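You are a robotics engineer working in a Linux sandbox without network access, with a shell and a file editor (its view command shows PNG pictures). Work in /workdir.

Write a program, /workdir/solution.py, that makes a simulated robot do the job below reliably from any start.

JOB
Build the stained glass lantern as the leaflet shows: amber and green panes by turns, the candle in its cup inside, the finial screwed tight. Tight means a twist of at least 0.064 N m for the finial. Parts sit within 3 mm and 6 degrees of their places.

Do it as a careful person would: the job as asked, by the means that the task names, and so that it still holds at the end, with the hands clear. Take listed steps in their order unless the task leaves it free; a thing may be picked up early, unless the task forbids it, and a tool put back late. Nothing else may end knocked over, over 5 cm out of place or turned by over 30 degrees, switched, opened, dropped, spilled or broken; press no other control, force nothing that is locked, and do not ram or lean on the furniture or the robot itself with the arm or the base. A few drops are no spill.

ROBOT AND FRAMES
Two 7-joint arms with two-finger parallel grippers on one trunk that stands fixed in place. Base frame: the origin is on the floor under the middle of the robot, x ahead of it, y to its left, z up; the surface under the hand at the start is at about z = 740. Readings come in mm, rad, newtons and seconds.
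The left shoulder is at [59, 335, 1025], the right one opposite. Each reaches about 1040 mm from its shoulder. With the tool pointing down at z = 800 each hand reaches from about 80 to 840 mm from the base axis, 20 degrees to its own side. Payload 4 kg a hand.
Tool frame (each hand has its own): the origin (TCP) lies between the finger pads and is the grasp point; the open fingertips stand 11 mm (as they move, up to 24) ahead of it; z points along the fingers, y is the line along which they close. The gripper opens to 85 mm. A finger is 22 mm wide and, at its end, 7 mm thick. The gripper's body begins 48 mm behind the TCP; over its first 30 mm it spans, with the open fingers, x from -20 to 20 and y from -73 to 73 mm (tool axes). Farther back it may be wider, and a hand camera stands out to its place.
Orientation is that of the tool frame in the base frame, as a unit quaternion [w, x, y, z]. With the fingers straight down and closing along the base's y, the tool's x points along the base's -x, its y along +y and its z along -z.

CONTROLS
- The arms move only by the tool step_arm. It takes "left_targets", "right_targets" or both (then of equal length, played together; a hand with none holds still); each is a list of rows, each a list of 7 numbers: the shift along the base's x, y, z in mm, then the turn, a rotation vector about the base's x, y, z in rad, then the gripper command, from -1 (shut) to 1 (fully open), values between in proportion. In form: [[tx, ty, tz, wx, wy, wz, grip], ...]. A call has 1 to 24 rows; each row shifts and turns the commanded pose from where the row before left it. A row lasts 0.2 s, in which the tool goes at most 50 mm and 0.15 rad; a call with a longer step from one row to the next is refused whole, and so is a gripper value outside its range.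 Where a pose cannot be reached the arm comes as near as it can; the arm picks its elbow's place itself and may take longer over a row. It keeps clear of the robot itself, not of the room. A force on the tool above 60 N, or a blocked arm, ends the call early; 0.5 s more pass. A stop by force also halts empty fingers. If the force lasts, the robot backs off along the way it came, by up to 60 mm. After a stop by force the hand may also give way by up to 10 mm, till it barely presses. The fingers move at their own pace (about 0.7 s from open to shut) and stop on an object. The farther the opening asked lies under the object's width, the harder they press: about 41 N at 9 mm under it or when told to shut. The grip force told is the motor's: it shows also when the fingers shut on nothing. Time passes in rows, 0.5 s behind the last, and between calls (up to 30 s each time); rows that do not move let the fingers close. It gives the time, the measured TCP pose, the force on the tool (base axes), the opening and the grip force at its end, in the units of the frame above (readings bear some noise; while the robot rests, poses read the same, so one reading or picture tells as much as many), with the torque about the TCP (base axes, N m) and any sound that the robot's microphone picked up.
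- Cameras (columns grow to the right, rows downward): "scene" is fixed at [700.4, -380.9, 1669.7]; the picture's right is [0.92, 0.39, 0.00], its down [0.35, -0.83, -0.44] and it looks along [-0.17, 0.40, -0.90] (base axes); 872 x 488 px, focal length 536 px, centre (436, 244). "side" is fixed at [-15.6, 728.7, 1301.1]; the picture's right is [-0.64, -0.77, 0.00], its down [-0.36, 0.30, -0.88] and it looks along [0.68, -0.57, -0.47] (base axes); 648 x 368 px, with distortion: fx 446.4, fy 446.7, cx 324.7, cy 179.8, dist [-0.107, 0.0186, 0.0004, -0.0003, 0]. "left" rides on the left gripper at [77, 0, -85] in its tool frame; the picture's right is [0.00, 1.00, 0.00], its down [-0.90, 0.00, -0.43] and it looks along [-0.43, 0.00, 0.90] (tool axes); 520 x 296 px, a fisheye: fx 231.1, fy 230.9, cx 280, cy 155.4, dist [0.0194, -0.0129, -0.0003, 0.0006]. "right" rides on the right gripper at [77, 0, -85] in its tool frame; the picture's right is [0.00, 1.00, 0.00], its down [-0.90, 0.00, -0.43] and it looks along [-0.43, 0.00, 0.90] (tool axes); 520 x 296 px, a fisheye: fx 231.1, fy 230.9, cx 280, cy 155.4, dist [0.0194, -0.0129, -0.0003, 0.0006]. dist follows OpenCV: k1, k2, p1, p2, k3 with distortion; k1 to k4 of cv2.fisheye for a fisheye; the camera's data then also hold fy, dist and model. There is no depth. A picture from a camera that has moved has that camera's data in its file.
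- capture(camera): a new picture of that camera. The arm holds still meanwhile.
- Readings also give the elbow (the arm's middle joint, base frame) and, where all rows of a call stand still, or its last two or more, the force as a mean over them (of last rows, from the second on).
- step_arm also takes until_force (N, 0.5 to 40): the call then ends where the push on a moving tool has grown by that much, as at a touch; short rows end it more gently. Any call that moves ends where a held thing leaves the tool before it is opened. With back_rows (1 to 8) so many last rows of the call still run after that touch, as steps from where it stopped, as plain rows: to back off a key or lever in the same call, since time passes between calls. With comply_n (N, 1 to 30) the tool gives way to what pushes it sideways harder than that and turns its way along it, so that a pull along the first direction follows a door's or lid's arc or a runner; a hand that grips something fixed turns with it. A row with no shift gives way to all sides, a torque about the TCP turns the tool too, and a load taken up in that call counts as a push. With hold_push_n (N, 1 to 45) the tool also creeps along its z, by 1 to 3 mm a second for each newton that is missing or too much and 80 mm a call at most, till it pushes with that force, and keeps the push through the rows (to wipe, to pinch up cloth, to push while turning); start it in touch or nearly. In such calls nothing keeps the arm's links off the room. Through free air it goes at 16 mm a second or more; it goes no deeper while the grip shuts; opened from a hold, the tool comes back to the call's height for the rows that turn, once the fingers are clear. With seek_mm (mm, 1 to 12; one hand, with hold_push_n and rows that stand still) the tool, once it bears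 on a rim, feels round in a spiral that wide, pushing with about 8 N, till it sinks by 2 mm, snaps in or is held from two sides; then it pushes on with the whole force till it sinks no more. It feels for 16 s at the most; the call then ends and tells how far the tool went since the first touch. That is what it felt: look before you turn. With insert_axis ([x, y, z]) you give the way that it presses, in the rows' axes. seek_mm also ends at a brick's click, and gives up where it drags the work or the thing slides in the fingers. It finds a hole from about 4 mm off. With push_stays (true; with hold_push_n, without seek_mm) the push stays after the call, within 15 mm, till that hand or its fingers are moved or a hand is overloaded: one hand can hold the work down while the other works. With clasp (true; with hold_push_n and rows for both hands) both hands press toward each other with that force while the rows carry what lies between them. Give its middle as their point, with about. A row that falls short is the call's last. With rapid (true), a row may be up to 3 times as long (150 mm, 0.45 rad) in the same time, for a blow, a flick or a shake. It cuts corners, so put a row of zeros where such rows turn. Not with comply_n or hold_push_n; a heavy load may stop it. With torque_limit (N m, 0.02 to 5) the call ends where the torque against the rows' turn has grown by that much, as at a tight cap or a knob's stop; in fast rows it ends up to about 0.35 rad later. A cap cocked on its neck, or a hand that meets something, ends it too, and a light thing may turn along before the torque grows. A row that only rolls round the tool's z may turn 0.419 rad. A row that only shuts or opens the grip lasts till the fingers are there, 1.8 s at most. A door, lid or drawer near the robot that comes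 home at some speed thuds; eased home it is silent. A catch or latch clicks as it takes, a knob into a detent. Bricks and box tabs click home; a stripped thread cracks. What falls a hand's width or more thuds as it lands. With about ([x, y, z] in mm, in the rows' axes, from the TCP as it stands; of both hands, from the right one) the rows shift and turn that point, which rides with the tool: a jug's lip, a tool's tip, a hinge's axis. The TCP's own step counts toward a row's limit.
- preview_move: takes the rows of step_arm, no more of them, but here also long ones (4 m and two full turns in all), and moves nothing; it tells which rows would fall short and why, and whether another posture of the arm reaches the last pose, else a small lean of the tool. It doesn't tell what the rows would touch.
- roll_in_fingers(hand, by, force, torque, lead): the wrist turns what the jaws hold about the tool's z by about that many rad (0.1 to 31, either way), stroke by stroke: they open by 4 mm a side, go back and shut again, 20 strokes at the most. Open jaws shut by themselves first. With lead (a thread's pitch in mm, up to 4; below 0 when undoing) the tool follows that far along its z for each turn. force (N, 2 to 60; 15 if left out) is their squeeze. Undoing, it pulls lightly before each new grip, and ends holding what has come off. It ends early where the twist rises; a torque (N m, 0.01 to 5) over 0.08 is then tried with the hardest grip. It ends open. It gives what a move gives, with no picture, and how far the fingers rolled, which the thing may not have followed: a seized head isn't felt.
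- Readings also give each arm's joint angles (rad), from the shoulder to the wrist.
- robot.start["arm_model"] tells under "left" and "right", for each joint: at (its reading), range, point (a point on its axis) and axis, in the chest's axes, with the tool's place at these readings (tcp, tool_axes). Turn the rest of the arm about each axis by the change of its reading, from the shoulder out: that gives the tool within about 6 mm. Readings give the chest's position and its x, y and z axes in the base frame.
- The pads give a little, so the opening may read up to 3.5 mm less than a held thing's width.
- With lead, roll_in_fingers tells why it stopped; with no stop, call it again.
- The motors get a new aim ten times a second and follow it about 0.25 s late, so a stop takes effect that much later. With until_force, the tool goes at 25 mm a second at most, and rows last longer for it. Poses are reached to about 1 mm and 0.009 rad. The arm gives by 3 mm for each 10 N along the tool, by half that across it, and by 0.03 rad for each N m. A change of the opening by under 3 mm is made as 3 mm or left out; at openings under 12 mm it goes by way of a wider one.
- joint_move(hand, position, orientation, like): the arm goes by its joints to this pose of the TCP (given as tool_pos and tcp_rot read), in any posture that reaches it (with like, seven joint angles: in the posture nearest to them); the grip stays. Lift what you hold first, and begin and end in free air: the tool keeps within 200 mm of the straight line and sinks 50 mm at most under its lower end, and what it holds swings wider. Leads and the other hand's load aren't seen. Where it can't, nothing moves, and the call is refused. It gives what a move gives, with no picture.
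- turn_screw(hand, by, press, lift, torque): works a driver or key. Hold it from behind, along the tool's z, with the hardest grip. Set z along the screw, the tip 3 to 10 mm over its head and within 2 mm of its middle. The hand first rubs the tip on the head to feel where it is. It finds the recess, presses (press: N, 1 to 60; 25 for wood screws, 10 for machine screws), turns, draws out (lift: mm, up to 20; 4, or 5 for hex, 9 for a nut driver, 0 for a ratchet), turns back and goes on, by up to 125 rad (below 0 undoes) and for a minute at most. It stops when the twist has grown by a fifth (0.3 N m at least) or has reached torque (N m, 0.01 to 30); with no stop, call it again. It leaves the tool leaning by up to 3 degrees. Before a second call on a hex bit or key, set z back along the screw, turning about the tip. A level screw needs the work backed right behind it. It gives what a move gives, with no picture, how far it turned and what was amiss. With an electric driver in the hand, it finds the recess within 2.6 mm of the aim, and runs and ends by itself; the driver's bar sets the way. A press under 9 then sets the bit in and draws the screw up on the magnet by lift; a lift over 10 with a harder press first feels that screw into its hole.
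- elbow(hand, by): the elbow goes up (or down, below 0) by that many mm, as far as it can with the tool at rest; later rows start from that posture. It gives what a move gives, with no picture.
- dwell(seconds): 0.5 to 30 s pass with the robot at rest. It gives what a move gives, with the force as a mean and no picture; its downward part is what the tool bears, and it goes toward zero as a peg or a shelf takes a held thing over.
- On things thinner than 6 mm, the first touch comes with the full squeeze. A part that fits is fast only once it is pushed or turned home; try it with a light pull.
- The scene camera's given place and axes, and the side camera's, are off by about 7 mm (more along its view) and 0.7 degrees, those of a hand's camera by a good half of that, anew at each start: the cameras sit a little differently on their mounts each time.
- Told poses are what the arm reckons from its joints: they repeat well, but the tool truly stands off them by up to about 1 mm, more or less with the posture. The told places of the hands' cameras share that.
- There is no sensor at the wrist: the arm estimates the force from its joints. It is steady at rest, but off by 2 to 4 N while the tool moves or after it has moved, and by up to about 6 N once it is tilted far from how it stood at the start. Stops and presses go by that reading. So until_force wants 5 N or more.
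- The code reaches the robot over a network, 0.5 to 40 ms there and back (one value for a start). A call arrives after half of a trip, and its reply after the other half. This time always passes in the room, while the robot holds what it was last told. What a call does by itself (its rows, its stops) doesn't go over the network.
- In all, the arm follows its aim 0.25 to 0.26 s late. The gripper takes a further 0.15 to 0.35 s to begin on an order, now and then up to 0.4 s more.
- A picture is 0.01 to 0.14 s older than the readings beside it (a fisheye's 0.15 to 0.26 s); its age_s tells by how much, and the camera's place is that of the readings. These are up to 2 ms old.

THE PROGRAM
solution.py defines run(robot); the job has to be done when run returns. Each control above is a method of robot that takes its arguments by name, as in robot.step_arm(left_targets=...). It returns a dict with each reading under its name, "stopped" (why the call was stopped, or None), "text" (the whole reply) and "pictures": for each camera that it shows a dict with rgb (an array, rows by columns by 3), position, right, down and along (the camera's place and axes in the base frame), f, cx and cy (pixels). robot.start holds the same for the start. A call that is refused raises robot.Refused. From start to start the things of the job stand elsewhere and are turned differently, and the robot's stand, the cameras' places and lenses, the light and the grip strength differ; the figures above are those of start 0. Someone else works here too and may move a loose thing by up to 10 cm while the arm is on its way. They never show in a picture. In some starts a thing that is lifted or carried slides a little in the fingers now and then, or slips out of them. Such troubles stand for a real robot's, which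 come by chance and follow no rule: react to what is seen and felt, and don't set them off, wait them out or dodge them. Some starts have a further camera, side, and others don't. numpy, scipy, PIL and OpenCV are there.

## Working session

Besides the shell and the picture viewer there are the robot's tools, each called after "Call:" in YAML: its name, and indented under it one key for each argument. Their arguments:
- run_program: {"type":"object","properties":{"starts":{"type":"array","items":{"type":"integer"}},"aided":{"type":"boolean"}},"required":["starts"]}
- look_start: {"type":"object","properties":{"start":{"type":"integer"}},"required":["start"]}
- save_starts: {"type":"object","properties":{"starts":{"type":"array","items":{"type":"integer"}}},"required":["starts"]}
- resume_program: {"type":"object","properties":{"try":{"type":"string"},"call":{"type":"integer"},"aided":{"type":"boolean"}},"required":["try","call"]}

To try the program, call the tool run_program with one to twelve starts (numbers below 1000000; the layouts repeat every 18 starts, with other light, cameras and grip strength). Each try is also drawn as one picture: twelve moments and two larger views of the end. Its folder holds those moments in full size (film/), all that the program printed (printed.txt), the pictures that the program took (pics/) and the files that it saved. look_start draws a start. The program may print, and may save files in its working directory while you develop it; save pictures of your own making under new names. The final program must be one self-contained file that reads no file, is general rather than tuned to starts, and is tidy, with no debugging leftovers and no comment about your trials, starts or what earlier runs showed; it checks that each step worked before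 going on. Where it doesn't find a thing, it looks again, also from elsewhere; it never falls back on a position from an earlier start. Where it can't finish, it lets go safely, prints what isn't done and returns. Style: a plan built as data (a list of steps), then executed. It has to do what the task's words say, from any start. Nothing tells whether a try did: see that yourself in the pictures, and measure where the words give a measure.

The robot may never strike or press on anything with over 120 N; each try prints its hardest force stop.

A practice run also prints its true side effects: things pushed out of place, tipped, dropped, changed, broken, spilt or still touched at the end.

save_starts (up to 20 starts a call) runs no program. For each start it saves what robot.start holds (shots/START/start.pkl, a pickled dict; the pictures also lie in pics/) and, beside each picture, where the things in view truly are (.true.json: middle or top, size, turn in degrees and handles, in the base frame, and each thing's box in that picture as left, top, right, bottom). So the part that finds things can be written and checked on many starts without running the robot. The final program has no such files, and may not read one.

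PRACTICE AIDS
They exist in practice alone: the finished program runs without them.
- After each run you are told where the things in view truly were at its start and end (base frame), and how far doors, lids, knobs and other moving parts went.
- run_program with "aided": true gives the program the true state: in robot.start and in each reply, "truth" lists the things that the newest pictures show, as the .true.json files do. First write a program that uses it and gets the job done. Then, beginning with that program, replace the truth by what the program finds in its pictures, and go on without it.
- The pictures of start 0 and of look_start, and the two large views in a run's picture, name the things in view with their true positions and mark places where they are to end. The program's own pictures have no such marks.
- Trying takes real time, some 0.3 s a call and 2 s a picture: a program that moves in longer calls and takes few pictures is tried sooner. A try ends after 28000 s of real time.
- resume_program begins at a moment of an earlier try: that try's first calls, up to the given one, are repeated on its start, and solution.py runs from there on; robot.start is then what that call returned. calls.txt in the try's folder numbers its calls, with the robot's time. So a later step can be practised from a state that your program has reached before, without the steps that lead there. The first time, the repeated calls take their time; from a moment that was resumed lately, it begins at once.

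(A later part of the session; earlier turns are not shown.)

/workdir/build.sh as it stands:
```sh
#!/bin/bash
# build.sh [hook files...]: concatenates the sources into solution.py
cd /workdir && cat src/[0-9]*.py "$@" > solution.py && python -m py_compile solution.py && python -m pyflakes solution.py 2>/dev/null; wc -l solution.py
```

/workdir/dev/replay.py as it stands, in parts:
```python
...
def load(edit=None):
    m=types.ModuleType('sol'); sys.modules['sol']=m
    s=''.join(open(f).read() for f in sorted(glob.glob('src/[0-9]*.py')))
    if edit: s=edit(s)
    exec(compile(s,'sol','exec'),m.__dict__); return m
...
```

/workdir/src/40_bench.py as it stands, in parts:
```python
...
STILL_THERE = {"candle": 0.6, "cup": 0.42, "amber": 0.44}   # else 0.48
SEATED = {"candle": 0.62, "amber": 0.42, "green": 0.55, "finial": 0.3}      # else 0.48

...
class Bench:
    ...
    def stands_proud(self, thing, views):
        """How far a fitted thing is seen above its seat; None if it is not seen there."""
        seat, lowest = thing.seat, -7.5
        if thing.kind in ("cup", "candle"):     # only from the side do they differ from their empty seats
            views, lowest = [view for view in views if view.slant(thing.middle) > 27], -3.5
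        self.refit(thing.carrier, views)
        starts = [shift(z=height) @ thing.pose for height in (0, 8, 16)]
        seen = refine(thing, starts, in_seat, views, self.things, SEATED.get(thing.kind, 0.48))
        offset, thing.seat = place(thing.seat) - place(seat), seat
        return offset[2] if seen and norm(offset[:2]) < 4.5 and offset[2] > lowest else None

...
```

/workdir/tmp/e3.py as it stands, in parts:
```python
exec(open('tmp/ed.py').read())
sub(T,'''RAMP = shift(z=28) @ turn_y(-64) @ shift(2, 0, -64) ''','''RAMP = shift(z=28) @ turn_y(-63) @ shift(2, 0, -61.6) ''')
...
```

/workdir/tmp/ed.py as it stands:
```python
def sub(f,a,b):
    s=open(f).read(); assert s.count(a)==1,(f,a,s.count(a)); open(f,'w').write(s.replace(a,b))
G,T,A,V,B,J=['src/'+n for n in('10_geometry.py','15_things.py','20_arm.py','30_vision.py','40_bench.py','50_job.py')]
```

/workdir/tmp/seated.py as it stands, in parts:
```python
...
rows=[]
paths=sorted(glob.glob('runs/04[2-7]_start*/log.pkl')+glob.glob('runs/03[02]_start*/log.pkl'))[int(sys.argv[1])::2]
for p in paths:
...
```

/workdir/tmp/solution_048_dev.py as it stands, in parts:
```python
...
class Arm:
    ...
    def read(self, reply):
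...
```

Call:
run_program:
  starts: [3030,3027,3035,3036,3037,3038,3039,3040]
  aided: true

```text
start 3030: the program ran to its end; ended at 303 s after 240 calls; force stops 0; side effects: none; picture: runs/049_start3030/film.png
truly, at the start (base frame, mm): lantern frame middle [628.0, 48.0, 797.0], turned -71.0 degrees; candle cup middle [445.0, 167.0, 752.0], turned 46.0 degrees; lantern candle middle [431.0, 0.0, 761.0], turned -62.0 degrees; amber pane middle [579.0, 219.0, 798.0], turned -76.0 degrees; amber pane middle [626.0, 231.0, 798.0], turned -76.0 degrees; amber pane middle [672.0, 243.0, 798.0], turned -76.0 degrees; green pane middle [605.0, -201.0, 798.0], turned -96.0 degrees; green pane middle [653.0, -206.0, 798.0], turned -96.0 degrees; green pane middle [701.0, -211.0, 798.0], turned -96.0 degrees; lantern roof middle [625.0, 384.0, 778.0], turned -88.0 degrees; finial middle [383.0, -220.0, 752.0], turned 38.0 degrees; pane rack middle [651.0, -206.0, 754.0], turned -96.0 degrees; pane rack middle [624.0, 231.0, 754.0], turned -76.0 degrees
truly, at the end (base frame, mm): lantern frame middle [628.0, 48.0, 797.0], turned -71.0 degrees; candle cup middle [628.0, 48.0, 786.0], turned -165.0 degrees; lantern candle middle [627.0, 48.0, 799.0], turned 78.0 degrees; amber pane middle [579.0, 219.0, 798.0], turned -76.0 degrees; amber pane middle [626.0, 231.0, 798.0], turned -76.0 degrees; amber pane middle [672.0, 243.0, 798.0], turned -76.0 degrees; green pane middle [605.0, -201.0, 798.0], turned -96.0 degrees; green pane middle [653.0, -206.0, 798.0], turned -96.0 degrees; green pane middle [701.0, -211.0, 798.0], turned -96.0 degrees; lantern roof middle [625.0, 384.0, 778.0], turned -88.0 degrees; finial middle [383.0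, -220.0, 752.0], turned 38.0 degrees; pane rack middle [651.0, -206.0, 754.0], turned -96.0 degrees; pane rack middle [624.0, 231.0, 754.0], turned -76.0 degrees
[9] fit_round cup 34.0 | the fingers missed the cup
[13] fit_round cup 34.0 | the cup was not seen where it was expected
LOSE cup
[20] fit_round cup 34.0 | the cup slipped out
LOSE candle
[34] fit_round candle 37.0 | the candle slipped out
The lantern is built.

start 3027: the program ran to its end; ended at 304 s after 246 calls; force stops 0; side effects: none; picture: runs/049_start3027/film.png
truly, at the start (base frame, mm): lantern frame middle [669.0, 61.0, 797.0], turned 148.0 degrees; candle cup middle [424.0, 29.0, 752.0], turned -128.0 degrees; lantern candle middle [511.0, -150.0, 761.0], turned 168.0 degrees; amber pane middle [512.0, 246.0, 798.0], turned -63.0 degrees; amber pane middle [555.0, 269.0, 798.0], turned -63.0 degrees; amber pane middle [597.0, 291.0, 798.0], turned -63.0 degrees; green pane middle [644.0, -232.0, 798.0], turned -113.0 degrees; green pane middle [688.0, -251.0, 798.0], turned -113.0 degrees; green pane middle [732.0, -270.0, 798.0], turned -113.0 degrees; lantern roof middle [625.0, 485.0, 778.0], turned -19.0 degrees; finial middle [596.0, -449.0, 752.0], turned 150.0 degrees; pane rack middle [553.0, 268.0, 754.0], turned -63.0 degrees; pane rack middle [687.0, -251.0, 754.0], turned -113.0 degrees
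truly, at the end (base frame, mm): lantern frame middle [602.0, -8.0, 797.0], turned 150.0 degrees; candle cup middle [602.0, -7.0, 786.0], turned 10.0 degrees; lantern candle middle [602.0, -7.0, 799.0], turned 25.0 degrees; amber pane middle [512.0, 246.0, 798.0], turned -63.0 degrees; amber pane middle [555.0, 269.0, 798.0], turned -63.0 degrees; amber pane middle [597.0, 291.0, 798.0], turned -63.0 degrees; green pane middle [644.0, -232.0, 798.0], turned -113.0 degrees; green pane middle [688.0, -251.0, 798.0], turned -113.0 degrees; green pane middle [732.0, -270.0, 798.0], turned -113.0 degrees; lantern roof middle [625.0, 485.0, 778.0], turned -19.0 degrees; finial middle [596.0, -449.0, 752.0], turned 150.0 degrees; pane rack middle [553.0, 268.0, 754.0], turned -63.0 degrees; pane rack middle [687.0, -251.0, 754.0], turned -113.0 degrees
LOSE cup
[11] fit_round cup 34.0 | the cup slipped out
[31] fit_round cup 34.0 | the frame was not seen where it was expected
LOSE candle
[38] fit_round candle 37.0 | the candle slipped out
The lantern is built.

start 3035: the program ran to its end; ended at 258 s after 217 calls; force stops 0; side effects: none; picture: runs/049_start3035/film.png
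truly, at the start (base frame, mm): lantern frame middle [696.0, -11.0, 797.0], turned 87.0 degrees; candle cup middle [461.0, -39.0, 752.0], turned -143.0 degrees; lantern candle middle [531.0, -126.0, 761.0], turned -92.0 degrees; amber pane middle [680.0, 307.0, 798.0], turned -125.0 degrees; amber pane middle [719.0, 279.0, 798.0], turned -125.0 degrees; amber pane middle [759.0, 252.0, 798.0], turned -125.0 degrees; green pane middle [636.0, -187.0, 798.0], turned -84.0 degrees; green pane middle [684.0, -182.0, 798.0], turned -84.0 degrees; green pane middle [731.0, -176.0, 798.0], turned -84.0 degrees; lantern roof middle [746.0, 491.0, 778.0], turned 60.0 degrees; finial middle [636.0, -278.0, 752.0], turned -79.0 degrees; pane rack middle [682.0, -182.0, 754.0], turned -84.0 degrees
truly, at the end (base frame, mm): lantern frame middle [662.0, -33.0, 797.0], turned 95.0 degrees; candle cup middle [662.0, -33.0, 786.0], turned 80.0 degrees; lantern candle middle [662.0, -34.0, 799.0], turned 143.0 degrees; amber pane middle [680.0, 307.0, 798.0], turned -125.0 degrees; amber pane middle [719.0, 279.0, 798.0], turned -125.0 degrees; amber pane middle [759.0, 252.0, 798.0], turned -125.0 degrees; green pane middle [636.0, -187.0, 798.0], turned -84.0 degrees; green pane middle [684.0, -182.0, 798.0], turned -84.0 degrees; green pane middle [731.0, -176.0, 798.0], turned -84.0 degrees; lantern roof middle [746.0, 491.0, 778.0], turned 60.0 degrees; finial middle [636.0, -278.0, 752.0], turned -79.0 degrees; pane rack middle [682.0, -182.0, 754.0], turned -84.0 degrees
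LOSE cup
[14] fit_round cup 34.0 | the cup slipped out
LOSE candle
[30] fit_round candle 37.0 | the candle slipped out
The lantern is built.

start 3036: the program ran to its end; ended at 246 s after 203 calls; force stops 0; side effects: none; picture: runs/049_start3036/film.png
truly, at the start (base frame, mm): lantern frame middle [614.0, 42.0, 797.0], turned -89.0 degrees; candle cup middle [585.0, 211.0, 752.0], turned -161.0 degrees; lantern candle middle [437.0, -53.0, 761.0], turned 178.0 degrees; amber pane middle [521.0, 319.0, 798.0], turned -87.0 degrees; amber pane middle [569.0, 322.0, 798.0], turned -87.0 degrees; amber pane middle [617.0, 324.0, 798.0], turned -87.0 degrees; green pane middle [457.0, -192.0, 798.0], turned -98.0 degrees; green pane middle [504.0, -199.0, 798.0], turned -98.0 degrees; green pane middle [552.0, -206.0, 798.0], turned -98.0 degrees; lantern roof middle [725.0, 532.0, 778.0], turned -83.0 degrees; finial middle [636.0, -305.0, 752.0], turned 97.0 degrees; pane rack middle [503.0, -198.0, 754.0], turned -98.0 degrees; pane rack middle [567.0, 321.0, 754.0], turned -87.0 degrees
truly, at the end (base frame, mm): lantern frame middle [614.0, 42.0, 797.0], turned -89.0 degrees; candle cup middle [614.0, 43.0, 786.0], turned -32.0 degrees; lantern candle middle [614.0, 43.0, 799.0], turned 52.0 degrees; amber pane middle [521.0, 319.0, 798.0], turned -87.0 degrees; amber pane middle [569.0, 322.0, 798.0], turned -87.0 degrees; amber pane middle [617.0, 324.0, 798.0], turned -87.0 degrees; green pane middle [457.0, -192.0, 798.0], turned -98.0 degrees; green pane middle [504.0, -199.0, 798.0], turned -98.0 degrees; green pane middle [552.0, -206.0, 798.0], turned -98.0 degrees; lantern roof middle [725.0, 532.0, 778.0],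 turned -83.0 degrees; finial middle [636.0, -305.0, 752.0], turned 97.0 degrees; pane rack middle [503.0, -198.0, 754.0], turned -98.0 degrees; pane rack middle [567.0, 321.0, 754.0], turned -87.0 degrees
LOSE cup
[11] fit_round cup 34.0 | the cup slipped out
[20] fit_round cup 34.0 | the cup was not seen where it was expected
LOSE candle
[30] fit_round candle 37.0 | the candle slipped out
The lantern is built.

start 3037: the program ran to its end; ended at 234 s after 189 calls; force stops 0; side effects: none; picture: runs/049_start3037/film.png
truly, at the start (base frame, mm): lantern frame middle [619.0, 18.0, 797.0], turned -36.0 degrees; candle cup middle [478.0, 190.0, 752.0], turned 25.0 degrees; lantern candle middle [424.0, 31.0, 761.0], turned 81.0 degrees; amber pane middle [619.0, 212.0, 798.0], turned -100.0 degrees; amber pane middle [667.0, 204.0, 798.0], turned -100.0 degrees; amber pane middle [714.0, 196.0, 798.0], turned -100.0 degrees; green pane middle [421.0, -170.0, 798.0], turned -89.0 degrees; green pane middle [469.0, -170.0, 798.0], turned -89.0 degrees; green pane middle [517.0, -169.0, 798.0], turned -89.0 degrees; lantern roof middle [475.0, 405.0, 778.0], turned 156.0 degrees; finial middle [628.0, -222.0, 752.0], turned 148.0 degrees; pane rack middle [665.0, 204.0, 754.0], turned -100.0 degrees; pane rack middle [468.0, -170.0, 754.0], turned -89.0 degrees; lantern leaflet middle [885.0, 7.0, 873.0], turned -90.0 degrees
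truly, at the end (base frame, mm): lantern frame middle [619.0, 18.0, 797.0], turned -36.0 degrees; candle cup middle [619.0, 19.0, 786.0], turned 158.0 degrees; lantern candle middle [619.0, 19.0, 799.0], turned -149.0 degrees; amber pane middle [619.0, 212.0, 798.0], turned -100.0 degrees; amber pane middle [667.0, 204.0, 798.0], turned -100.0 degrees; amber pane middle [714.0, 196.0, 798.0], turned -100.0 degrees; green pane middle [421.0, -170.0, 798.0], turned -89.0 degrees; green pane middle [469.0, -170.0, 798.0], turned -89.0 degrees; green pane middle [517.0, -169.0, 798.0], turned -89.0 degrees; lantern roof middle [475.0, 405.0, 778.0], turned 156.0 degrees; finial middle [628.0, -222.0, 752.0], turned 148.0 degrees; pane rack middle [468.0, -170.0, 754.0], turned -89.0 degrees
LOSE cup
[11] fit_round cup 34.0 | the cup slipped out
LOSE candle
[25] fit_round candle 37.0 | the candle slipped out
The lantern is built.

start 3038: the program ran to its end; ended at 240 s after 190 calls; force stops 0; side effects: none; picture: runs/049_start3038/film.png
truly, at the start (base frame, mm): lantern frame middle [623.0, 101.0, 797.0], turned -48.0 degrees; candle cup middle [381.0, 183.0, 752.0], turned 2.0 degrees; lantern candle middle [384.0, 40.0, 761.0], turned -80.0 degrees; amber pane middle [586.0, 309.0, 798.0], turned -93.0 degrees; amber pane middle [634.0, 306.0, 798.0], turned -93.0 degrees; amber pane middle [682.0, 303.0, 798.0], turned -93.0 degrees; green pane middle [459.0, -109.0, 798.0], turned -123.0 degrees; green pane middle [499.0, -135.0, 798.0], turned -123.0 degrees; green pane middle [539.0, -160.0, 798.0], turned -123.0 degrees; lantern roof middle [472.0, 570.0, 778.0], turned -153.0 degrees; finial middle [618.0, -276.0, 752.0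], turned 153.0 degrees; pane rack middle [498.0, -134.0, 754.0], turned -123.0 degrees; pane rack middle [632.0, 306.0, 754.0], turned -93.0 degrees
truly, at the end (base frame, mm): lantern frame middle [623.0, 101.0, 797.0], turned -48.0 degrees; candle cup middle [624.0, 101.0, 786.0], turned 113.0 degrees; lantern candle middle [623.0, 101.0, 799.0], turned 31.0 degrees; amber pane middle [586.0, 309.0, 798.0], turned -93.0 degrees; amber pane middle [634.0, 306.0, 798.0], turned -93.0 degrees; amber pane middle [682.0, 303.0, 798.0], turned -93.0 degrees; green pane middle [459.0, -109.0, 798.0], turned -123.0 degrees; green pane middle [499.0, -135.0, 798.0], turned -123.0 degrees; green pane middle [539.0, -160.0, 798.0], turned -123.0 degrees; lantern roof middle [472.0, 570.0, 778.0], turned -153.0 degrees; finial middle [618.0, -276.0, 752.0], turned 153.0 degrees; pane rack middle [498.0, -134.0, 754.0], turned -123.0 degrees; pane rack middle [632.0, 306.0, 754.0], turned -93.0 degrees
LOSE cup
[11] fit_round cup 34.0 | the cup slipped out
LOSE candle
[27] fit_round candle 37.0 | the candle slipped out
The lantern is built.

start 3039: the program ran to its end; ended at 281 s after 229 calls; force stops 0; side effects: none; picture: runs/049_start3039/film.png
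truly, at the start (base frame, mm): lantern frame middle [725.0, 27.0, 797.0], turned 121.0 degrees; candle cup middle [506.0, 107.0, 752.0], turned 111.0 degrees; lantern candle middle [495.0, -67.0, 761.0], turned -121.0 degrees; amber pane middle [619.0, 233.0, 798.0], turned -94.0 degrees; amber pane middle [667.0, 230.0, 798.0], turned -94.0 degrees; amber pane middle [715.0, 227.0, 798.0], turned -94.0 degrees; green pane middle [498.0, -234.0, 798.0], turned -85.0 degrees; green pane middle [546.0, -230.0, 798.0], turned -85.0 degrees; green pane middle [594.0, -225.0, 798.0], turned -85.0 degrees; lantern roof middle [729.0, 369.0, 778.0], turned -177.0 degrees; finial middle [728.0, -248.0, 752.0], turned -22.0 degrees; pane rack middle [544.0, -230.0, 754.0], turned -85.0 degrees; pane rack middle [666.0, 230.0, 754.0], turned -94.0 degrees
truly, at the end (base frame, mm): lantern frame middle [686.0, 70.0, 797.0], turned 121.0 degrees; candle cup middle [686.0, 70.0, 786.0], turned -80.0 degrees; lantern candle middle [686.0, 71.0, 799.0], turned 56.0 degrees; amber pane middle [619.0, 233.0, 798.0], turned -94.0 degrees; amber pane middle [667.0, 230.0, 798.0], turned -94.0 degrees; amber pane middle [715.0, 227.0, 798.0], turned -94.0 degrees; green pane middle [498.0, -234.0, 798.0], turned -85.0 degrees; green pane middle [546.0, -230.0, 798.0], turned -85.0 degrees; green pane middle [594.0, -225.0, 798.0], turned -85.0 degrees; lantern roof middle [729.0, 369.0, 778.0], turned -177.0 degrees; finial middle [728.0, -248.0, 752.0], turned -22.0 degrees; pane rack middle [544.0, -230.0, 754.0], turned -85.0 degrees; pane rack middle [666.0, 230.0, 754.0], turned -94.0 degrees
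LOSE cup
[14] fit_round cup 34.0 | the cup slipped out
[28] fit_round cup 34.0 | the cup is not seen down in its seat
LOSE candle
[33] fit_round candle 37.0 | the candle slipped out
The lantern is built.

start 3040: the program ran to its end; ended at 269 s after 213 calls; force stops 0; side effects: none; picture: runs/049_start3040/film.png
truly, at the start (base frame, mm): lantern frame middle [619.0, 67.0, 797.0], turned 28.0 degrees; candle cup middle [351.0, 71.0, 752.0], turned -124.0 degrees; lantern candle middle [434.0, -29.0, 761.0], turned -161.0 degrees; amber pane middle [458.0, 237.0, 798.0], turned -54.0 degrees; amber pane middle [497.0, 265.0, 798.0], turned -54.0 degrees; amber pane middle [537.0, 293.0, 798.0], turned -54.0 degrees; green pane middle [612.0, -115.0, 798.0], turned -85.0 degrees; green pane middle [660.0, -112.0, 798.0], turned -85.0 degrees; green pane middle [708.0, -108.0, 798.0], turned -85.0 degrees; lantern roof middle [441.0, 500.0, 778.0], turned 30.0 degrees; finial middle [525.0, -265.0, 752.0], turned -163.0 degrees; pane rack middle [496.0, 264.0, 754.0], turned -54.0 degrees; pane rack middle [658.0, -112.0, 754.0], turned -85.0 degrees
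truly, at the end (base frame, mm): lantern frame middle [619.0, 67.0, 797.0], turned 28.0 degrees; candle cup middle [619.0, 67.0, 786.0], turned 8.0 degrees; lantern candle middle [619.0, 67.0, 799.0], turned -30.0 degrees; amber pane middle [458.0, 237.0, 798.0], turned -54.0 degrees; amber pane middle [497.0, 265.0, 798.0], turned -54.0 degrees; amber pane middle [537.0, 293.0, 798.0], turned -54.0 degrees; green pane middle [612.0, -115.0, 798.0], turned -85.0 degrees; green pane middle [660.0, -112.0, 798.0], turned -85.0 degrees; green pane middle [708.0, -108.0, 798.0], turned -85.0 degrees; lantern roof middle [441.0, 500.0, 778.0], turned 30.0 degrees; finial middle [525.0, -265.0, 752.0], turned -163.0 degrees; pane rack middle [496.0, 264.0, 754.0], turned -54.0 degrees; pane rack middle [658.0, -112.0, 754.0], turned -85.0 degrees
LOSE cup
[11] fit_round cup 34.0 | the cup slipped out
LOSE candle
[34] fit_round candle 37.0 | the candle slipped out
The lantern is built.
```

```bash
cd /workdir; sed -i "s#runs/04\[2-7\]_start#runs/04[2-9]_start#" tmp/seated.py; (python tmp/seated.py 0 & python tmp/seated.py 1; wait); python - <<'EOF'
import pickle,numpy as np
rows=pickle.load(open('tmp/seated0.pkl','rb'))+pickle.load(open('tmp/seated1.pkl','rb'))
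for k in ('cup','candle'):
  for lim in (.3,.35,.4,.48,.62):
    o=[]
    for on in(True,False):
        r=[x for x in rows if x[0]==k and x[1]==on and 27<x[2]<40 and x[3]<400]
        a=[x for x in r if x[4]>lim and x[5]<4.5 and x[6]>-3.5]
        o.append((len(a),len(r)))
        if not on and a and lim>=.35: o.append([(round(x[4],2),round(x[5],1),round(x[6],1),x[7],x[8]) for x in a][:5])
    print(k,lim,o)
r=sorted([(round(x[6],1),round(x[4],2)) for x in rows if x[0]=='cup' and not x[1] and 27<x[2]<40 and x[4]>.35 and x[5]<4.5],reverse=True); print(r[:12])
r=sorted([(round(x[6],1),round(x[4],2)) for x in rows if x[0]=='cup' and x[1] and 27<x[2]<40 and x[4]>.35 and x[5]<4.5]); print(r[:8],r[-8:])
EOF
```

```text
cup 0.3 [(64, 65), (2, 247)]
cup 0.35 [(57, 65), (2, 247), [(np.float64(0.44), np.float64(0.4), np.float64(1.4), '047_start3023', 22), (np.float64(0.45), np.float64(0.6), np.float64(1.1), '042_start3005', 15)]]
cup 0.4 [(54, 65), (2, 247), [(np.float64(0.44), np.float64(0.4), np.float64(1.4), '047_start3023', 22), (np.float64(0.45), np.float64(0.6), np.float64(1.1), '042_start3005', 15)]]
cup 0.48 [(50, 65), (0, 247)]
cup 0.62 [(32, 65), (0, 247)]
candle 0.3 [(141, 141), (0, 55)]
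candle 0.35 [(141, 141), (0, 55)]
candle 0.4 [(141, 141), (0, 55)]
candle 0.48 [(141, 141), (0, 55)]
candle 0.62 [(141, 141), (0, 55)]
[(np.float64(1.4), np.float64(0.44)), (np.float64(1.1), np.float64(0.45)), (np.float64(-4.1), np.float64(0.52)), (np.float64(-5.3), np.float64(0.49)), (np.float64(-5.6), np.float64(0.48)), (np.float64(-5.7), np.float64(0.52)), (np.float64(-5.9), np.float64(0.51)), (np.float64(-6.1), np.float64(0.5)), (np.float64(-6.1), np.float64(0.42)), (np.float64(-6.2), np.float64(0.58)), (np.float64(-6.6), np.float64(0.51)), (np.float64(-6.6), np.float64(0.48))]
[(np.float64(-0.4), np.float64(0.79)), (np.float64(-0.4), np.float64(0.82)), (np.float64(-0.3), np.float64(0.56)), (np.float64(-0.2), np.float64(0.82)), (np.float64(0.0), np.float64(0.5)), (np.float64(-0.0), np.float64(0.61)), (np.float64(0.1), np.float64(0.84)), (np.float64(0.1), np.float64(0.85))] [(np.float64(2.5), np.float64(0.57)), (np.float64(2.9), np.float64(0.6)), (np.float64(2.9), np.float64(0.86)), (np.float64(3.2), np.float64(0.62)), (np.float64(3.4), np.float64(0.65)), (np.float64(3.5), np.float64(0.65)), (np.float64(3.5), np.float64(0.66)), (np.float64(3.6), np.float64(0.64))]
```

```bash
cd /workdir; grep -n -A3 "^\[22\]" runs/047_start3023/notes.txt | cut -c1-150; grep -n -B3 -A3 "^\[15\]" runs/042_start3005/notes.txt | cut -c1-150; cat > /tmp/e.py <<'EOF'
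exec(open('tmp/ed.py').read())
sub(B,'''SEATED = {"candle": 0.62, "amber": 0.42, "green": 0.55, "finial": 0.3}      # else 0.48''','''SEATED = {"cup": 0.32, "candle": 0.62, "amber": 0.42, "green": 0.55, "finial": 0.3}     # else 0.48''')
sub(B,'''> 27], -3.5''','''> 27], -2.5''')
EOF
python /tmp/e.py; cat dev/drop.py; ./build.sh dev/hook.py
```

```text
61:[22] t=146 call=121 left fetch_frame<pick<fit_round w=36.0 [601.3, -19.0, 904.5]
62-   fit frame on_table OK [0.91] moved [10.0, -1.2, -0.0] err [-0.1, 0.9, 0.5] tilt 0/0.0
63-[23] t=155 call=128 right grasp<take<pick<fit_round w=58.0 [494.4, -231.4, 904.5]
64-   fit candle on_table OK [0.96] moved [-0.4, -0.3, 0.0] err [0.5, 0.8, 0.0] tilt 0/0.0
36-   fit frame on_table OK [0.92] moved [0.9, 0.3, -0.0] err [-0.6, -0.1, 0.5] tilt 0/0.0
37-[14] t=100 call=78 left grasp<fetch_frame<pick<fit_round w=14.8 [631.1, 4.1, 853.7]
38-   fit frame on_table OK [0.93] moved [-0.3, 0.7, -0.0] err [-0.8, 0.3, 0.5] tilt 0/0.0
39:[15] t=108 call=85 left fetch_frame<pick<fit_round w=35.2 [597.4, -19.8, 903.4]
40-   fit frame on_table OK [0.95] moved [11.3, -1.2, -0.0] err [-0.4, 0.5, 0.5] tilt 0/0.0
41-[16] t=118 call=92 right grasp<take<pick<fit_round w=58.4 [492.5, -231.6, 904.3]
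42-   fit candle on_table OK [0.97] moved [-0.5, -0.2, 0.0] err [-0.1, 0.7, -0.0] tilt 0/0.0

# ---- dev: drop experiment
import random
_insert, _take = Hands.insert, Hands.take
MODES = []
def let_fall(job, arm, rows, k):
    rows = rows[:k + 3]
    for r in rows[k:]: r[6] = 62 / 42.5 - 1
    arm.grip = rows[-1][6]
    arm.play(rows); arm.jaws(44)
    raise Setback('DROP ' + MODES[-1])
def still(arm): return [[0, 0, 3, 0, 0, 0, arm.grip] for _ in range(3)]
def take(job, thing, arms, leans=(0,)):
    if thing.kind in PANES and any(p.carrier is None for p in job.all(*PANES)): thing.gone = 1
    if thing.kind in PANES and not hasattr(thing, 'gone'):
        MODES.append(random.choice(CHOICES))
        if MODES[-1] in ('rise', 'edge', 'askew'):
            thing.gone = 1
            arm = job.grasp(thing, arms, grips(thing, leans))
            arm.move(shift(z=random.uniform(25, 135 if MODES[-1] == 'rise' else 60)) @ arm.pose, step=20)
            side = random.choice((1, -1)) * {'rise': 0, 'edge': random.uniform(25, 50), 'askew': random.uniform(5, 15)}[MODES[-1]]
            arm.move(arm.pose @ shift(y=side), step=20)
            let_fall(job, arm, still(arm), 0)
    return _take(job, thing, arms, leans)
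def insert(job, arm, base, seats, deepest=0.0):
    thing = arm.held
    if thing.kind in PANES and base.kind == 'frame' and MODES and not hasattr(thing, 'gone'):
        thing.gone = 1
        job.make_way(arm)
        to = job.over(arm, base.pose @ seats[0][1] @ inv(thing.seat))
        to = shift(*place(to) - place(arm.pose)) @ arm.pose
        job.goal = base, seats[0][1]
        if MODES[-1] == 'near':
            away = place(arm.pose) - base.middle; away[2] = 0
            spot = base.middle + away / norm(away) * random.uniform(105, 150)
            arm.move(shift(*(spot - place(arm.pose))[:2]) @ arm.pose)
            let_fall(job, arm, still(arm), 0)
        rows = arm.rows([arm.within_reach(to)])
        let_fall(job, arm, rows, random.randrange(0, max(len(rows) - 1, 1)))
    return _insert(job, arm, base, seats, deepest)
Hands.insert, Hands.take = insert, take
PLAN = [p for p in PLAN if p[1] not in (Job.fit_roof, Job.screw_finial)]
CHOICES = ['rise', 'edge', 'edge', 'askew', 'near', 'transit']
1763 solution.py
```

Call:
run_program:
  starts: [3041,3042,3043,3044,3045,3046,3047,3048]
  aided: true

```text
start 3041: the program ran to its end; ended at 798 s after 533 calls; force stops 0; side effects: none; picture: runs/050_start3041/film.png
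truly, at the start (base frame, mm): lantern frame middle [644.0, 65.0, 797.0], turned -162.0 degrees; candle cup middle [434.0, 60.0, 752.0], turned 60.0 degrees; lantern candle middle [493.0, -232.0, 761.0], turned -27.0 degrees; amber pane middle [541.0, 266.0, 798.0], turned -110.0 degrees; amber pane middle [586.0, 250.0, 798.0], turned -110.0 degrees; amber pane middle [631.0, 233.0, 798.0], turned -110.0 degrees; green pane middle [557.0, -138.0, 798.0], turned -74.0 degrees; green pane middle [603.0, -124.0, 798.0], turned -74.0 degrees; green pane middle [649.0, -110.0, 798.0], turned -74.0 degrees; lantern roof middle [538.0, 446.0, 778.0], turned -61.0 degrees; finial middle [563.0, -239.0, 752.0], turned -49.0 degrees; pane rack middle [601.0, -124.0, 754.0], turned -74.0 degrees; pane rack middle [584.0, 250.0, 754.0], turned -110.0 degrees
truly, at the end (base frame, mm): lantern frame middle [553.0, 3.0, 797.0], turned 164.0 degrees; candle cup middle [554.0, 3.0, 786.0], turned 140.0 degrees; lantern candle middle [553.0, 4.0, 799.0], turned -145.0 degrees; amber pane middle [569.0, 57.0, 804.0], turned 164.0 degrees; amber pane middle [499.0, -10.0, 804.0], turned -76.0 degrees; amber pane middle [592.0, -37.0, 804.0], turned -136.0 degrees; green pane middle [515.0, 44.0, 804.0], turned -137.0 degrees; green pane middle [538.0, -50.0, 804.0], turned -16.0 degrees; green pane middle [608.0, 17.0, 804.0], turned -76.0 degrees; lantern roof middle [553.0, 4.0, 885.0], turned 165.0 degrees; finial middle [553.0, 4.0, 934.0], turned -179.0 degrees; pane rack middle [601.0, -125.0, 754.0], turned -74.0 degrees; pane rack middle [584.0, 251.0, 754.0], turned -110.0 degrees
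The lantern is built.

start 3042: the program ran to its end; ended at 845 s after 553 calls; force stops 0; side effects: none; picture: runs/050_start3042/film.png
truly, at the start (base frame, mm): lantern frame middle [646.0, 88.0, 797.0], turned 85.0 degrees; candle cup middle [494.0, 74.0, 752.0], turned -109.0 degrees; lantern candle middle [682.0, -71.0, 761.0], turned -141.0 degrees; amber pane middle [589.0, 280.0, 798.0], turned -105.0 degrees; amber pane middle [636.0, 267.0, 798.0], turned -105.0 degrees; amber pane middle [682.0, 255.0, 798.0], turned -105.0 degrees; green pane middle [563.0, -201.0, 798.0], turned -117.0 degrees; green pane middle [606.0, -224.0, 798.0], turned -117.0 degrees; green pane middle [648.0, -246.0, 798.0], turned -117.0 degrees; lantern roof middle [519.0, 448.0, 778.0], turned 81.0 degrees; finial middle [725.0, -253.0, 752.0], turned 68.0 degrees; pane rack middle [604.0, -223.0, 754.0], turned -117.0 degrees; pane rack middle [634.0, 268.0, 754.0], turned -105.0 degrees
truly, at the end (base frame, mm): lantern frame middle [563.0, -5.0, 797.0], turned 59.0 degrees; candle cup middle [562.0, -5.0, 786.0], turned -12.0 degrees; lantern candle middle [562.0, -5.0, 799.0], turned -35.0 degrees; amber pane middle [612.0, 22.0, 804.0], turned 119.0 degrees; amber pane middle [514.0, 23.0, 804.0], turned -121.0 degrees; amber pane middle [562.0, -61.0, 804.0], turned 179.0 degrees; green pane middle [564.0, 51.0, 804.0], turned -1.0 degrees; green pane middle [513.0, -32.0, 804.0], turned 119.0 degrees; green pane middle [610.0, -34.0, 804.0], turned -121.0 degrees; lantern roof middle [562.0, -5.0, 885.0], turned -60.0 degrees; finial middle [562.0, -5.0, 934.0], turned 164.0 degrees; pane rack middle [604.0, -223.0, 754.0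], turned -117.0 degrees; pane rack middle [634.0, 268.0, 754.0], turned -105.0 degrees
[66] fit_roof | the roof was not seen where it was expected
The lantern is built.

start 3043: the program ran to its end; ended at 725 s after 452 calls; force stops 0; side effects: none; picture: runs/050_start3043/film.png
truly, at the start (base frame, mm): lantern frame middle [596.0, 1.0, 797.0], turned -167.0 degrees; candle cup middle [533.0, 147.0, 752.0], turned -143.0 degrees; lantern candle middle [443.0, 5.0, 761.0], turned 25.0 degrees; amber pane middle [502.0, 310.0, 798.0], turned -93.0 degrees; amber pane middle [550.0, 308.0, 798.0], turned -93.0 degrees; amber pane middle [598.0, 305.0, 798.0], turned -93.0 degrees; green pane middle [540.0, -159.0, 798.0], turned -95.0 degrees; green pane middle [588.0, -163.0, 798.0], turned -95.0 degrees; green pane middle [635.0, -167.0, 798.0], turned -95.0 degrees; lantern roof middle [693.0, 503.0, 778.0], turned 164.0 degrees; finial middle [449.0, -264.0, 752.0], turned 112.0 degrees; pane rack middle [586.0, -163.0, 754.0], turned -95.0 degrees; pane rack middle [548.0, 308.0, 754.0], turned -93.0 degrees
truly, at the end (base frame, mm): lantern frame middle [562.0, -10.0, 797.0], turned -177.0 degrees; candle cup middle [562.0, -10.0, 786.0], turned -46.0 degrees; lantern candle middle [562.0, -9.0, 799.0], turned 132.0 degrees; amber pane middle [608.0, 21.0, 804.0], turned 123.0 degrees; amber pane middle [512.0, 16.0, 804.0], turned -117.0 degrees; amber pane middle [565.0, -66.0, 804.0], turned 3.0 degrees; green pane middle [559.0, 46.0, 804.0], turned 3.0 degrees; green pane middle [516.0, -41.0, 804.0], turned -57.0 degrees; green pane middle [611.0, -35.0, 804.0], turned 63.0 degrees; lantern roof middle [562.0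, -10.0, 885.0], turned 4.0 degrees; finial middle [562.0, -10.0, 934.0], turned -170.0 degrees; pane rack middle [548.0, 308.0, 754.0], turned -93.0 degrees; pane rack middle [586.0, -163.0, 754.0], turned -95.0 degrees
The lantern is built.

start 3044: the program ran to its end; ended at 727 s after 459 calls; force stops 0; side effects: none; picture: runs/050_start3044/film.png
truly, at the start (base frame, mm): lantern frame middle [574.0, -26.0, 797.0], turned 105.0 degrees; candle cup middle [411.0, 65.0, 752.0], turned -12.0 degrees; lantern candle middle [402.0, -46.0, 761.0], turned 102.0 degrees; amber pane middle [518.0, 167.0, 798.0], turned -86.0 degrees; amber pane middle [566.0, 171.0, 798.0], turned -86.0 degrees; amber pane middle [614.0, 174.0, 798.0], turned -86.0 degrees; green pane middle [605.0, -213.0, 798.0], turned -98.0 degrees; green pane middle [653.0, -219.0, 798.0], turned -98.0 degrees; green pane middle [701.0, -226.0, 798.0], turned -98.0 degrees; lantern roof middle [620.0, 385.0, 778.0], turned 158.0 degrees; finial middle [639.0, -335.0, 752.0], turned 97.0 degrees; pane rack middle [564.0, 171.0, 754.0], turned -86.0 degrees; pane rack middle [651.0, -219.0, 754.0], turned -98.0 degrees
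truly, at the end (base frame, mm): lantern frame middle [559.0, -24.0, 797.0], turned 98.0 degrees; candle cup middle [559.0, -25.0, 786.0], turned 125.0 degrees; lantern candle middle [558.0, -24.0, 799.0], turned -26.0 degrees; amber pane middle [579.0, 27.0, 804.0], turned -22.0 degrees; amber pane middle [503.0, -33.0, 804.0], turned 99.0 degrees; amber pane middle [593.0, -68.0, 804.0], turned 38.0 degrees; green pane middle [524.0, 19.0, 804.0], turned -142.0 degrees; green pane middle [537.0, -76.0, 804.0], turned -22.0 degrees; green pane middle [614.0, -17.0, 804.0], turned -82.0 degrees; lantern roof middle [559.0, -24.0, 885.0], turned -20.0 degrees; finial middle [559.0, -24.0, 934.0], turned 169.0 degrees; pane rack middle [651.0, -219.0, 754.0], turned -98.0 degrees; pane rack middle [564.0, 171.0, 754.0], turned -86.0 degrees
The lantern is built.

start 3045: the program ran to its end; ended at 774 s after 508 calls; force stops 0; side effects: none; picture: runs/050_start3045/film.png
truly, at the start (base frame, mm): lantern frame middle [669.0, 61.0, 797.0], turned 148.0 degrees; candle cup middle [424.0, 29.0, 752.0], turned -128.0 degrees; lantern candle middle [511.0, -150.0, 761.0], turned 168.0 degrees; amber pane middle [512.0, 246.0, 798.0], turned -63.0 degrees; amber pane middle [555.0, 269.0, 798.0], turned -63.0 degrees; amber pane middle [597.0, 291.0, 798.0], turned -63.0 degrees; green pane middle [644.0, -232.0, 798.0], turned -113.0 degrees; green pane middle [688.0, -251.0, 798.0], turned -113.0 degrees; green pane middle [732.0, -270.0, 798.0], turned -113.0 degrees; lantern roof middle [625.0, 485.0, 778.0], turned -19.0 degrees; finial middle [596.0, -449.0, 752.0], turned 150.0 degrees; pane rack middle [687.0, -251.0, 754.0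], turned -113.0 degrees; pane rack middle [553.0, 268.0, 754.0], turned -63.0 degrees; lantern leaflet middle [909.0, -12.0, 873.0], turned -84.0 degrees
truly, at the end (base frame, mm): lantern frame middle [560.0, -12.0, 797.0], turned 133.0 degrees; candle cup middle [559.0, -13.0, 786.0], turned -16.0 degrees; lantern candle middle [559.0, -13.0, 799.0], turned -81.0 degrees; amber pane middle [601.0, 26.0, 804.0], turned -47.0 degrees; amber pane middle [506.0, 6.0, 804.0], turned 73.0 degrees; amber pane middle [572.0, -66.0, 804.0], turned -167.0 degrees; green pane middle [548.0, 43.0, 804.0], turned 12.0 degrees; green pane middle [519.0, -49.0, 804.0], turned -47.0 degrees; green pane middle [613.0, -29.0, 804.0], turned -107.0 degrees; lantern roof middle [560.0, -12.0, 885.0], turned -167.0 degrees; finial middle [560.0, -12.0, 934.0], turned -66.0 degrees; pane rack middle [553.0, 268.0, 754.0], turned -63.0 degrees; pane rack middle [687.0, -251.0, 754.0], turned -113.0 degrees
[65] screw_finial | something slipped out of the left hand
The lantern is built.

start 3046: the program ran to its end; ended at 738 s after 444 calls; force stops 0; side effects: none; picture: runs/050_start3046/film.png
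truly, at the start (base frame, mm): lantern frame middle [604.0, 61.0, 797.0], turned 105.0 degrees; candle cup middle [420.0, 265.0, 752.0], turned -128.0 degrees; lantern candle middle [416.0, 123.0, 761.0], turned -51.0 degrees; amber pane middle [608.0, 382.0, 798.0], turned -116.0 degrees; amber pane middle [651.0, 361.0, 798.0], turned -116.0 degrees; amber pane middle [694.0, 340.0, 798.0], turned -116.0 degrees; green pane middle [477.0, -117.0, 798.0], turned -77.0 degrees; green pane middle [524.0, -106.0, 798.0], turned -77.0 degrees; green pane middle [570.0, -95.0, 798.0], turned -77.0 degrees; lantern roof middle [629.0, 555.0, 778.0], turned -79.0 degrees; finial middle [341.0, -203.0, 752.0], turned 147.0 degrees; pane rack middle [522.0, -107.0, 754.0], turned -77.0 degrees
truly, at the end (base frame, mm): lantern frame middle [531.0, 42.0, 797.0], turned 106.0 degrees; candle cup middle [530.0, 42.0, 786.0], turned 27.0 degrees; lantern candle middle [530.0, 41.0, 799.0], turned 91.0 degrees; amber pane middle [544.0, 97.0, 804.0], turned -14.0 degrees; amber pane middle [477.0, 26.0, 804.0], turned 106.0 degrees; amber pane middle [571.0, 4.0, 804.0], turned -134.0 degrees; green pane middle [491.0, 81.0, 804.0], turned -134.0 degrees; green pane middle [517.0, -12.0, 804.0], turned -14.0 degrees; green pane middle [584.0, 58.0, 804.0], turned -74.0 degrees; lantern roof middle [531.0, 42.0, 885.0], turned 105.0 degrees; finial middle [531.0, 42.0, 934.0], turned 173.0 degrees; pane rack middle [650.0, 362.0, 754.0], turned -116.0 degrees; pane rack middle [522.0, -107.0, 754.0], turned -76.0 degrees
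The lantern is built.

start 3047: the program ran to its end; ended at 758 s after 464 calls; force stops 0; side effects: none; picture: runs/050_start3047/film.png
truly, at the start (base frame, mm): lantern frame middle [411.0, 4.0, 797.0], turned -166.0 degrees; candle cup middle [464.0, 163.0, 752.0], turned 86.0 degrees; lantern candle middle [572.0, -86.0, 761.0], turned -128.0 degrees; amber pane middle [567.0, 163.0, 798.0], turned -129.0 degrees; amber pane middle [604.0, 133.0, 798.0], turned -129.0 degrees; amber pane middle [641.0, 103.0, 798.0], turned -129.0 degrees; green pane middle [579.0, -225.0, 798.0], turned -105.0 degrees; green pane middle [625.0, -237.0, 798.0], turned -105.0 degrees; green pane middle [672.0, -250.0, 798.0], turned -105.0 degrees; lantern roof middle [537.0, 416.0, 778.0], turned -158.0 degrees; finial middle [567.0, -397.0, 752.0], turned -1.0 degrees; pane rack middle [624.0, -237.0, 754.0], turned -105.0 degrees; pane rack middle [603.0, 134.0, 754.0], turned -129.0 degrees
truly, at the end (base frame, mm): lantern frame middle [411.0, 4.0, 797.0], turned -166.0 degrees; candle cup middle [412.0, 4.0, 786.0], turned -164.0 degrees; lantern candle middle [411.0, 4.0, 799.0], turned 115.0 degrees; amber pane middle [451.0, 43.0, 804.0], turned 134.0 degrees; amber pane middle [358.0, 19.0, 804.0], turned 74.0 degrees; amber pane middle [425.0, -49.0, 804.0], turned -166.0 degrees; green pane middle [398.0, 59.0, 804.0], turned 14.0 degrees; green pane middle [371.0, -34.0, 804.0], turned -46.0 degrees; green pane middle [465.0, -11.0, 804.0], turned -107.0 degrees; lantern roof middle [411.0, 4.0, 885.0], turned 74.0 degrees; finial middle [411.0, 4.0, 934.0], turned -113.0 degrees; pane rack middle [623.0, -237.0, 754.0],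 turned -105.0 degrees
[12] fit_round cup 34.0 | the cup was not seen where it was expected
The lantern is built.

start 3048: the program ran to its end; ended at 717 s after 457 calls; force stops 0; side effects: none; picture: runs/050_start3048/film.png
truly, at the start (base frame, mm): lantern frame middle [628.0, 48.0, 797.0], turned -71.0 degrees; candle cup middle [445.0, 167.0, 752.0], turned 46.0 degrees; lantern candle middle [431.0, 0.0, 761.0], turned -62.0 degrees; amber pane middle [579.0, 219.0, 798.0], turned -76.0 degrees; amber pane middle [626.0, 231.0, 798.0], turned -76.0 degrees; amber pane middle [672.0, 243.0, 798.0], turned -76.0 degrees; green pane middle [605.0, -201.0, 798.0], turned -96.0 degrees; green pane middle [653.0, -206.0, 798.0], turned -96.0 degrees; green pane middle [701.0, -211.0, 798.0], turned -96.0 degrees; lantern roof middle [625.0, 384.0, 778.0], turned -88.0 degrees; finial middle [383.0, -220.0, 752.0], turned 38.0 degrees; pane rack middle [651.0, -206.0, 754.0], turned -96.0 degrees; pane rack middle [624.0, 231.0, 754.0], turned -76.0 degrees
truly, at the end (base frame, mm): lantern frame middle [567.0, -8.0, 797.0], turned -76.0 degrees; candle cup middle [567.0, -8.0, 786.0], turned -172.0 degrees; lantern candle middle [567.0, -8.0, 799.0], turned 81.0 degrees; amber pane middle [582.0, 46.0, 804.0], turned -17.0 degrees; amber pane middle [512.0, -21.0, 804.0], turned 104.0 degrees; amber pane middle [605.0, -48.0, 804.0], turned 44.0 degrees; green pane middle [527.0, 32.0, 804.0], turned 44.0 degrees; green pane middle [552.0, -62.0, 804.0], turned -16.0 degrees; green pane middle [621.0, 6.0, 804.0], turned -76.0 degrees; lantern roof middle [566.0, -7.0, 885.0], turned 105.0 degrees; finial middle [566.0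, -7.0, 934.0], turned -176.0 degrees; pane rack middle [651.0, -206.0, 754.0], turned -96.0 degrees; pane rack middle [624.0, 231.0, 754.0], turned -76.0 degrees
The lantern is built.
```

```bash
cd /workdir; cp -r src tmp/src_050; ./build.sh dev/hook.py dev/drop.py
```

```text
1806 solution.py
```

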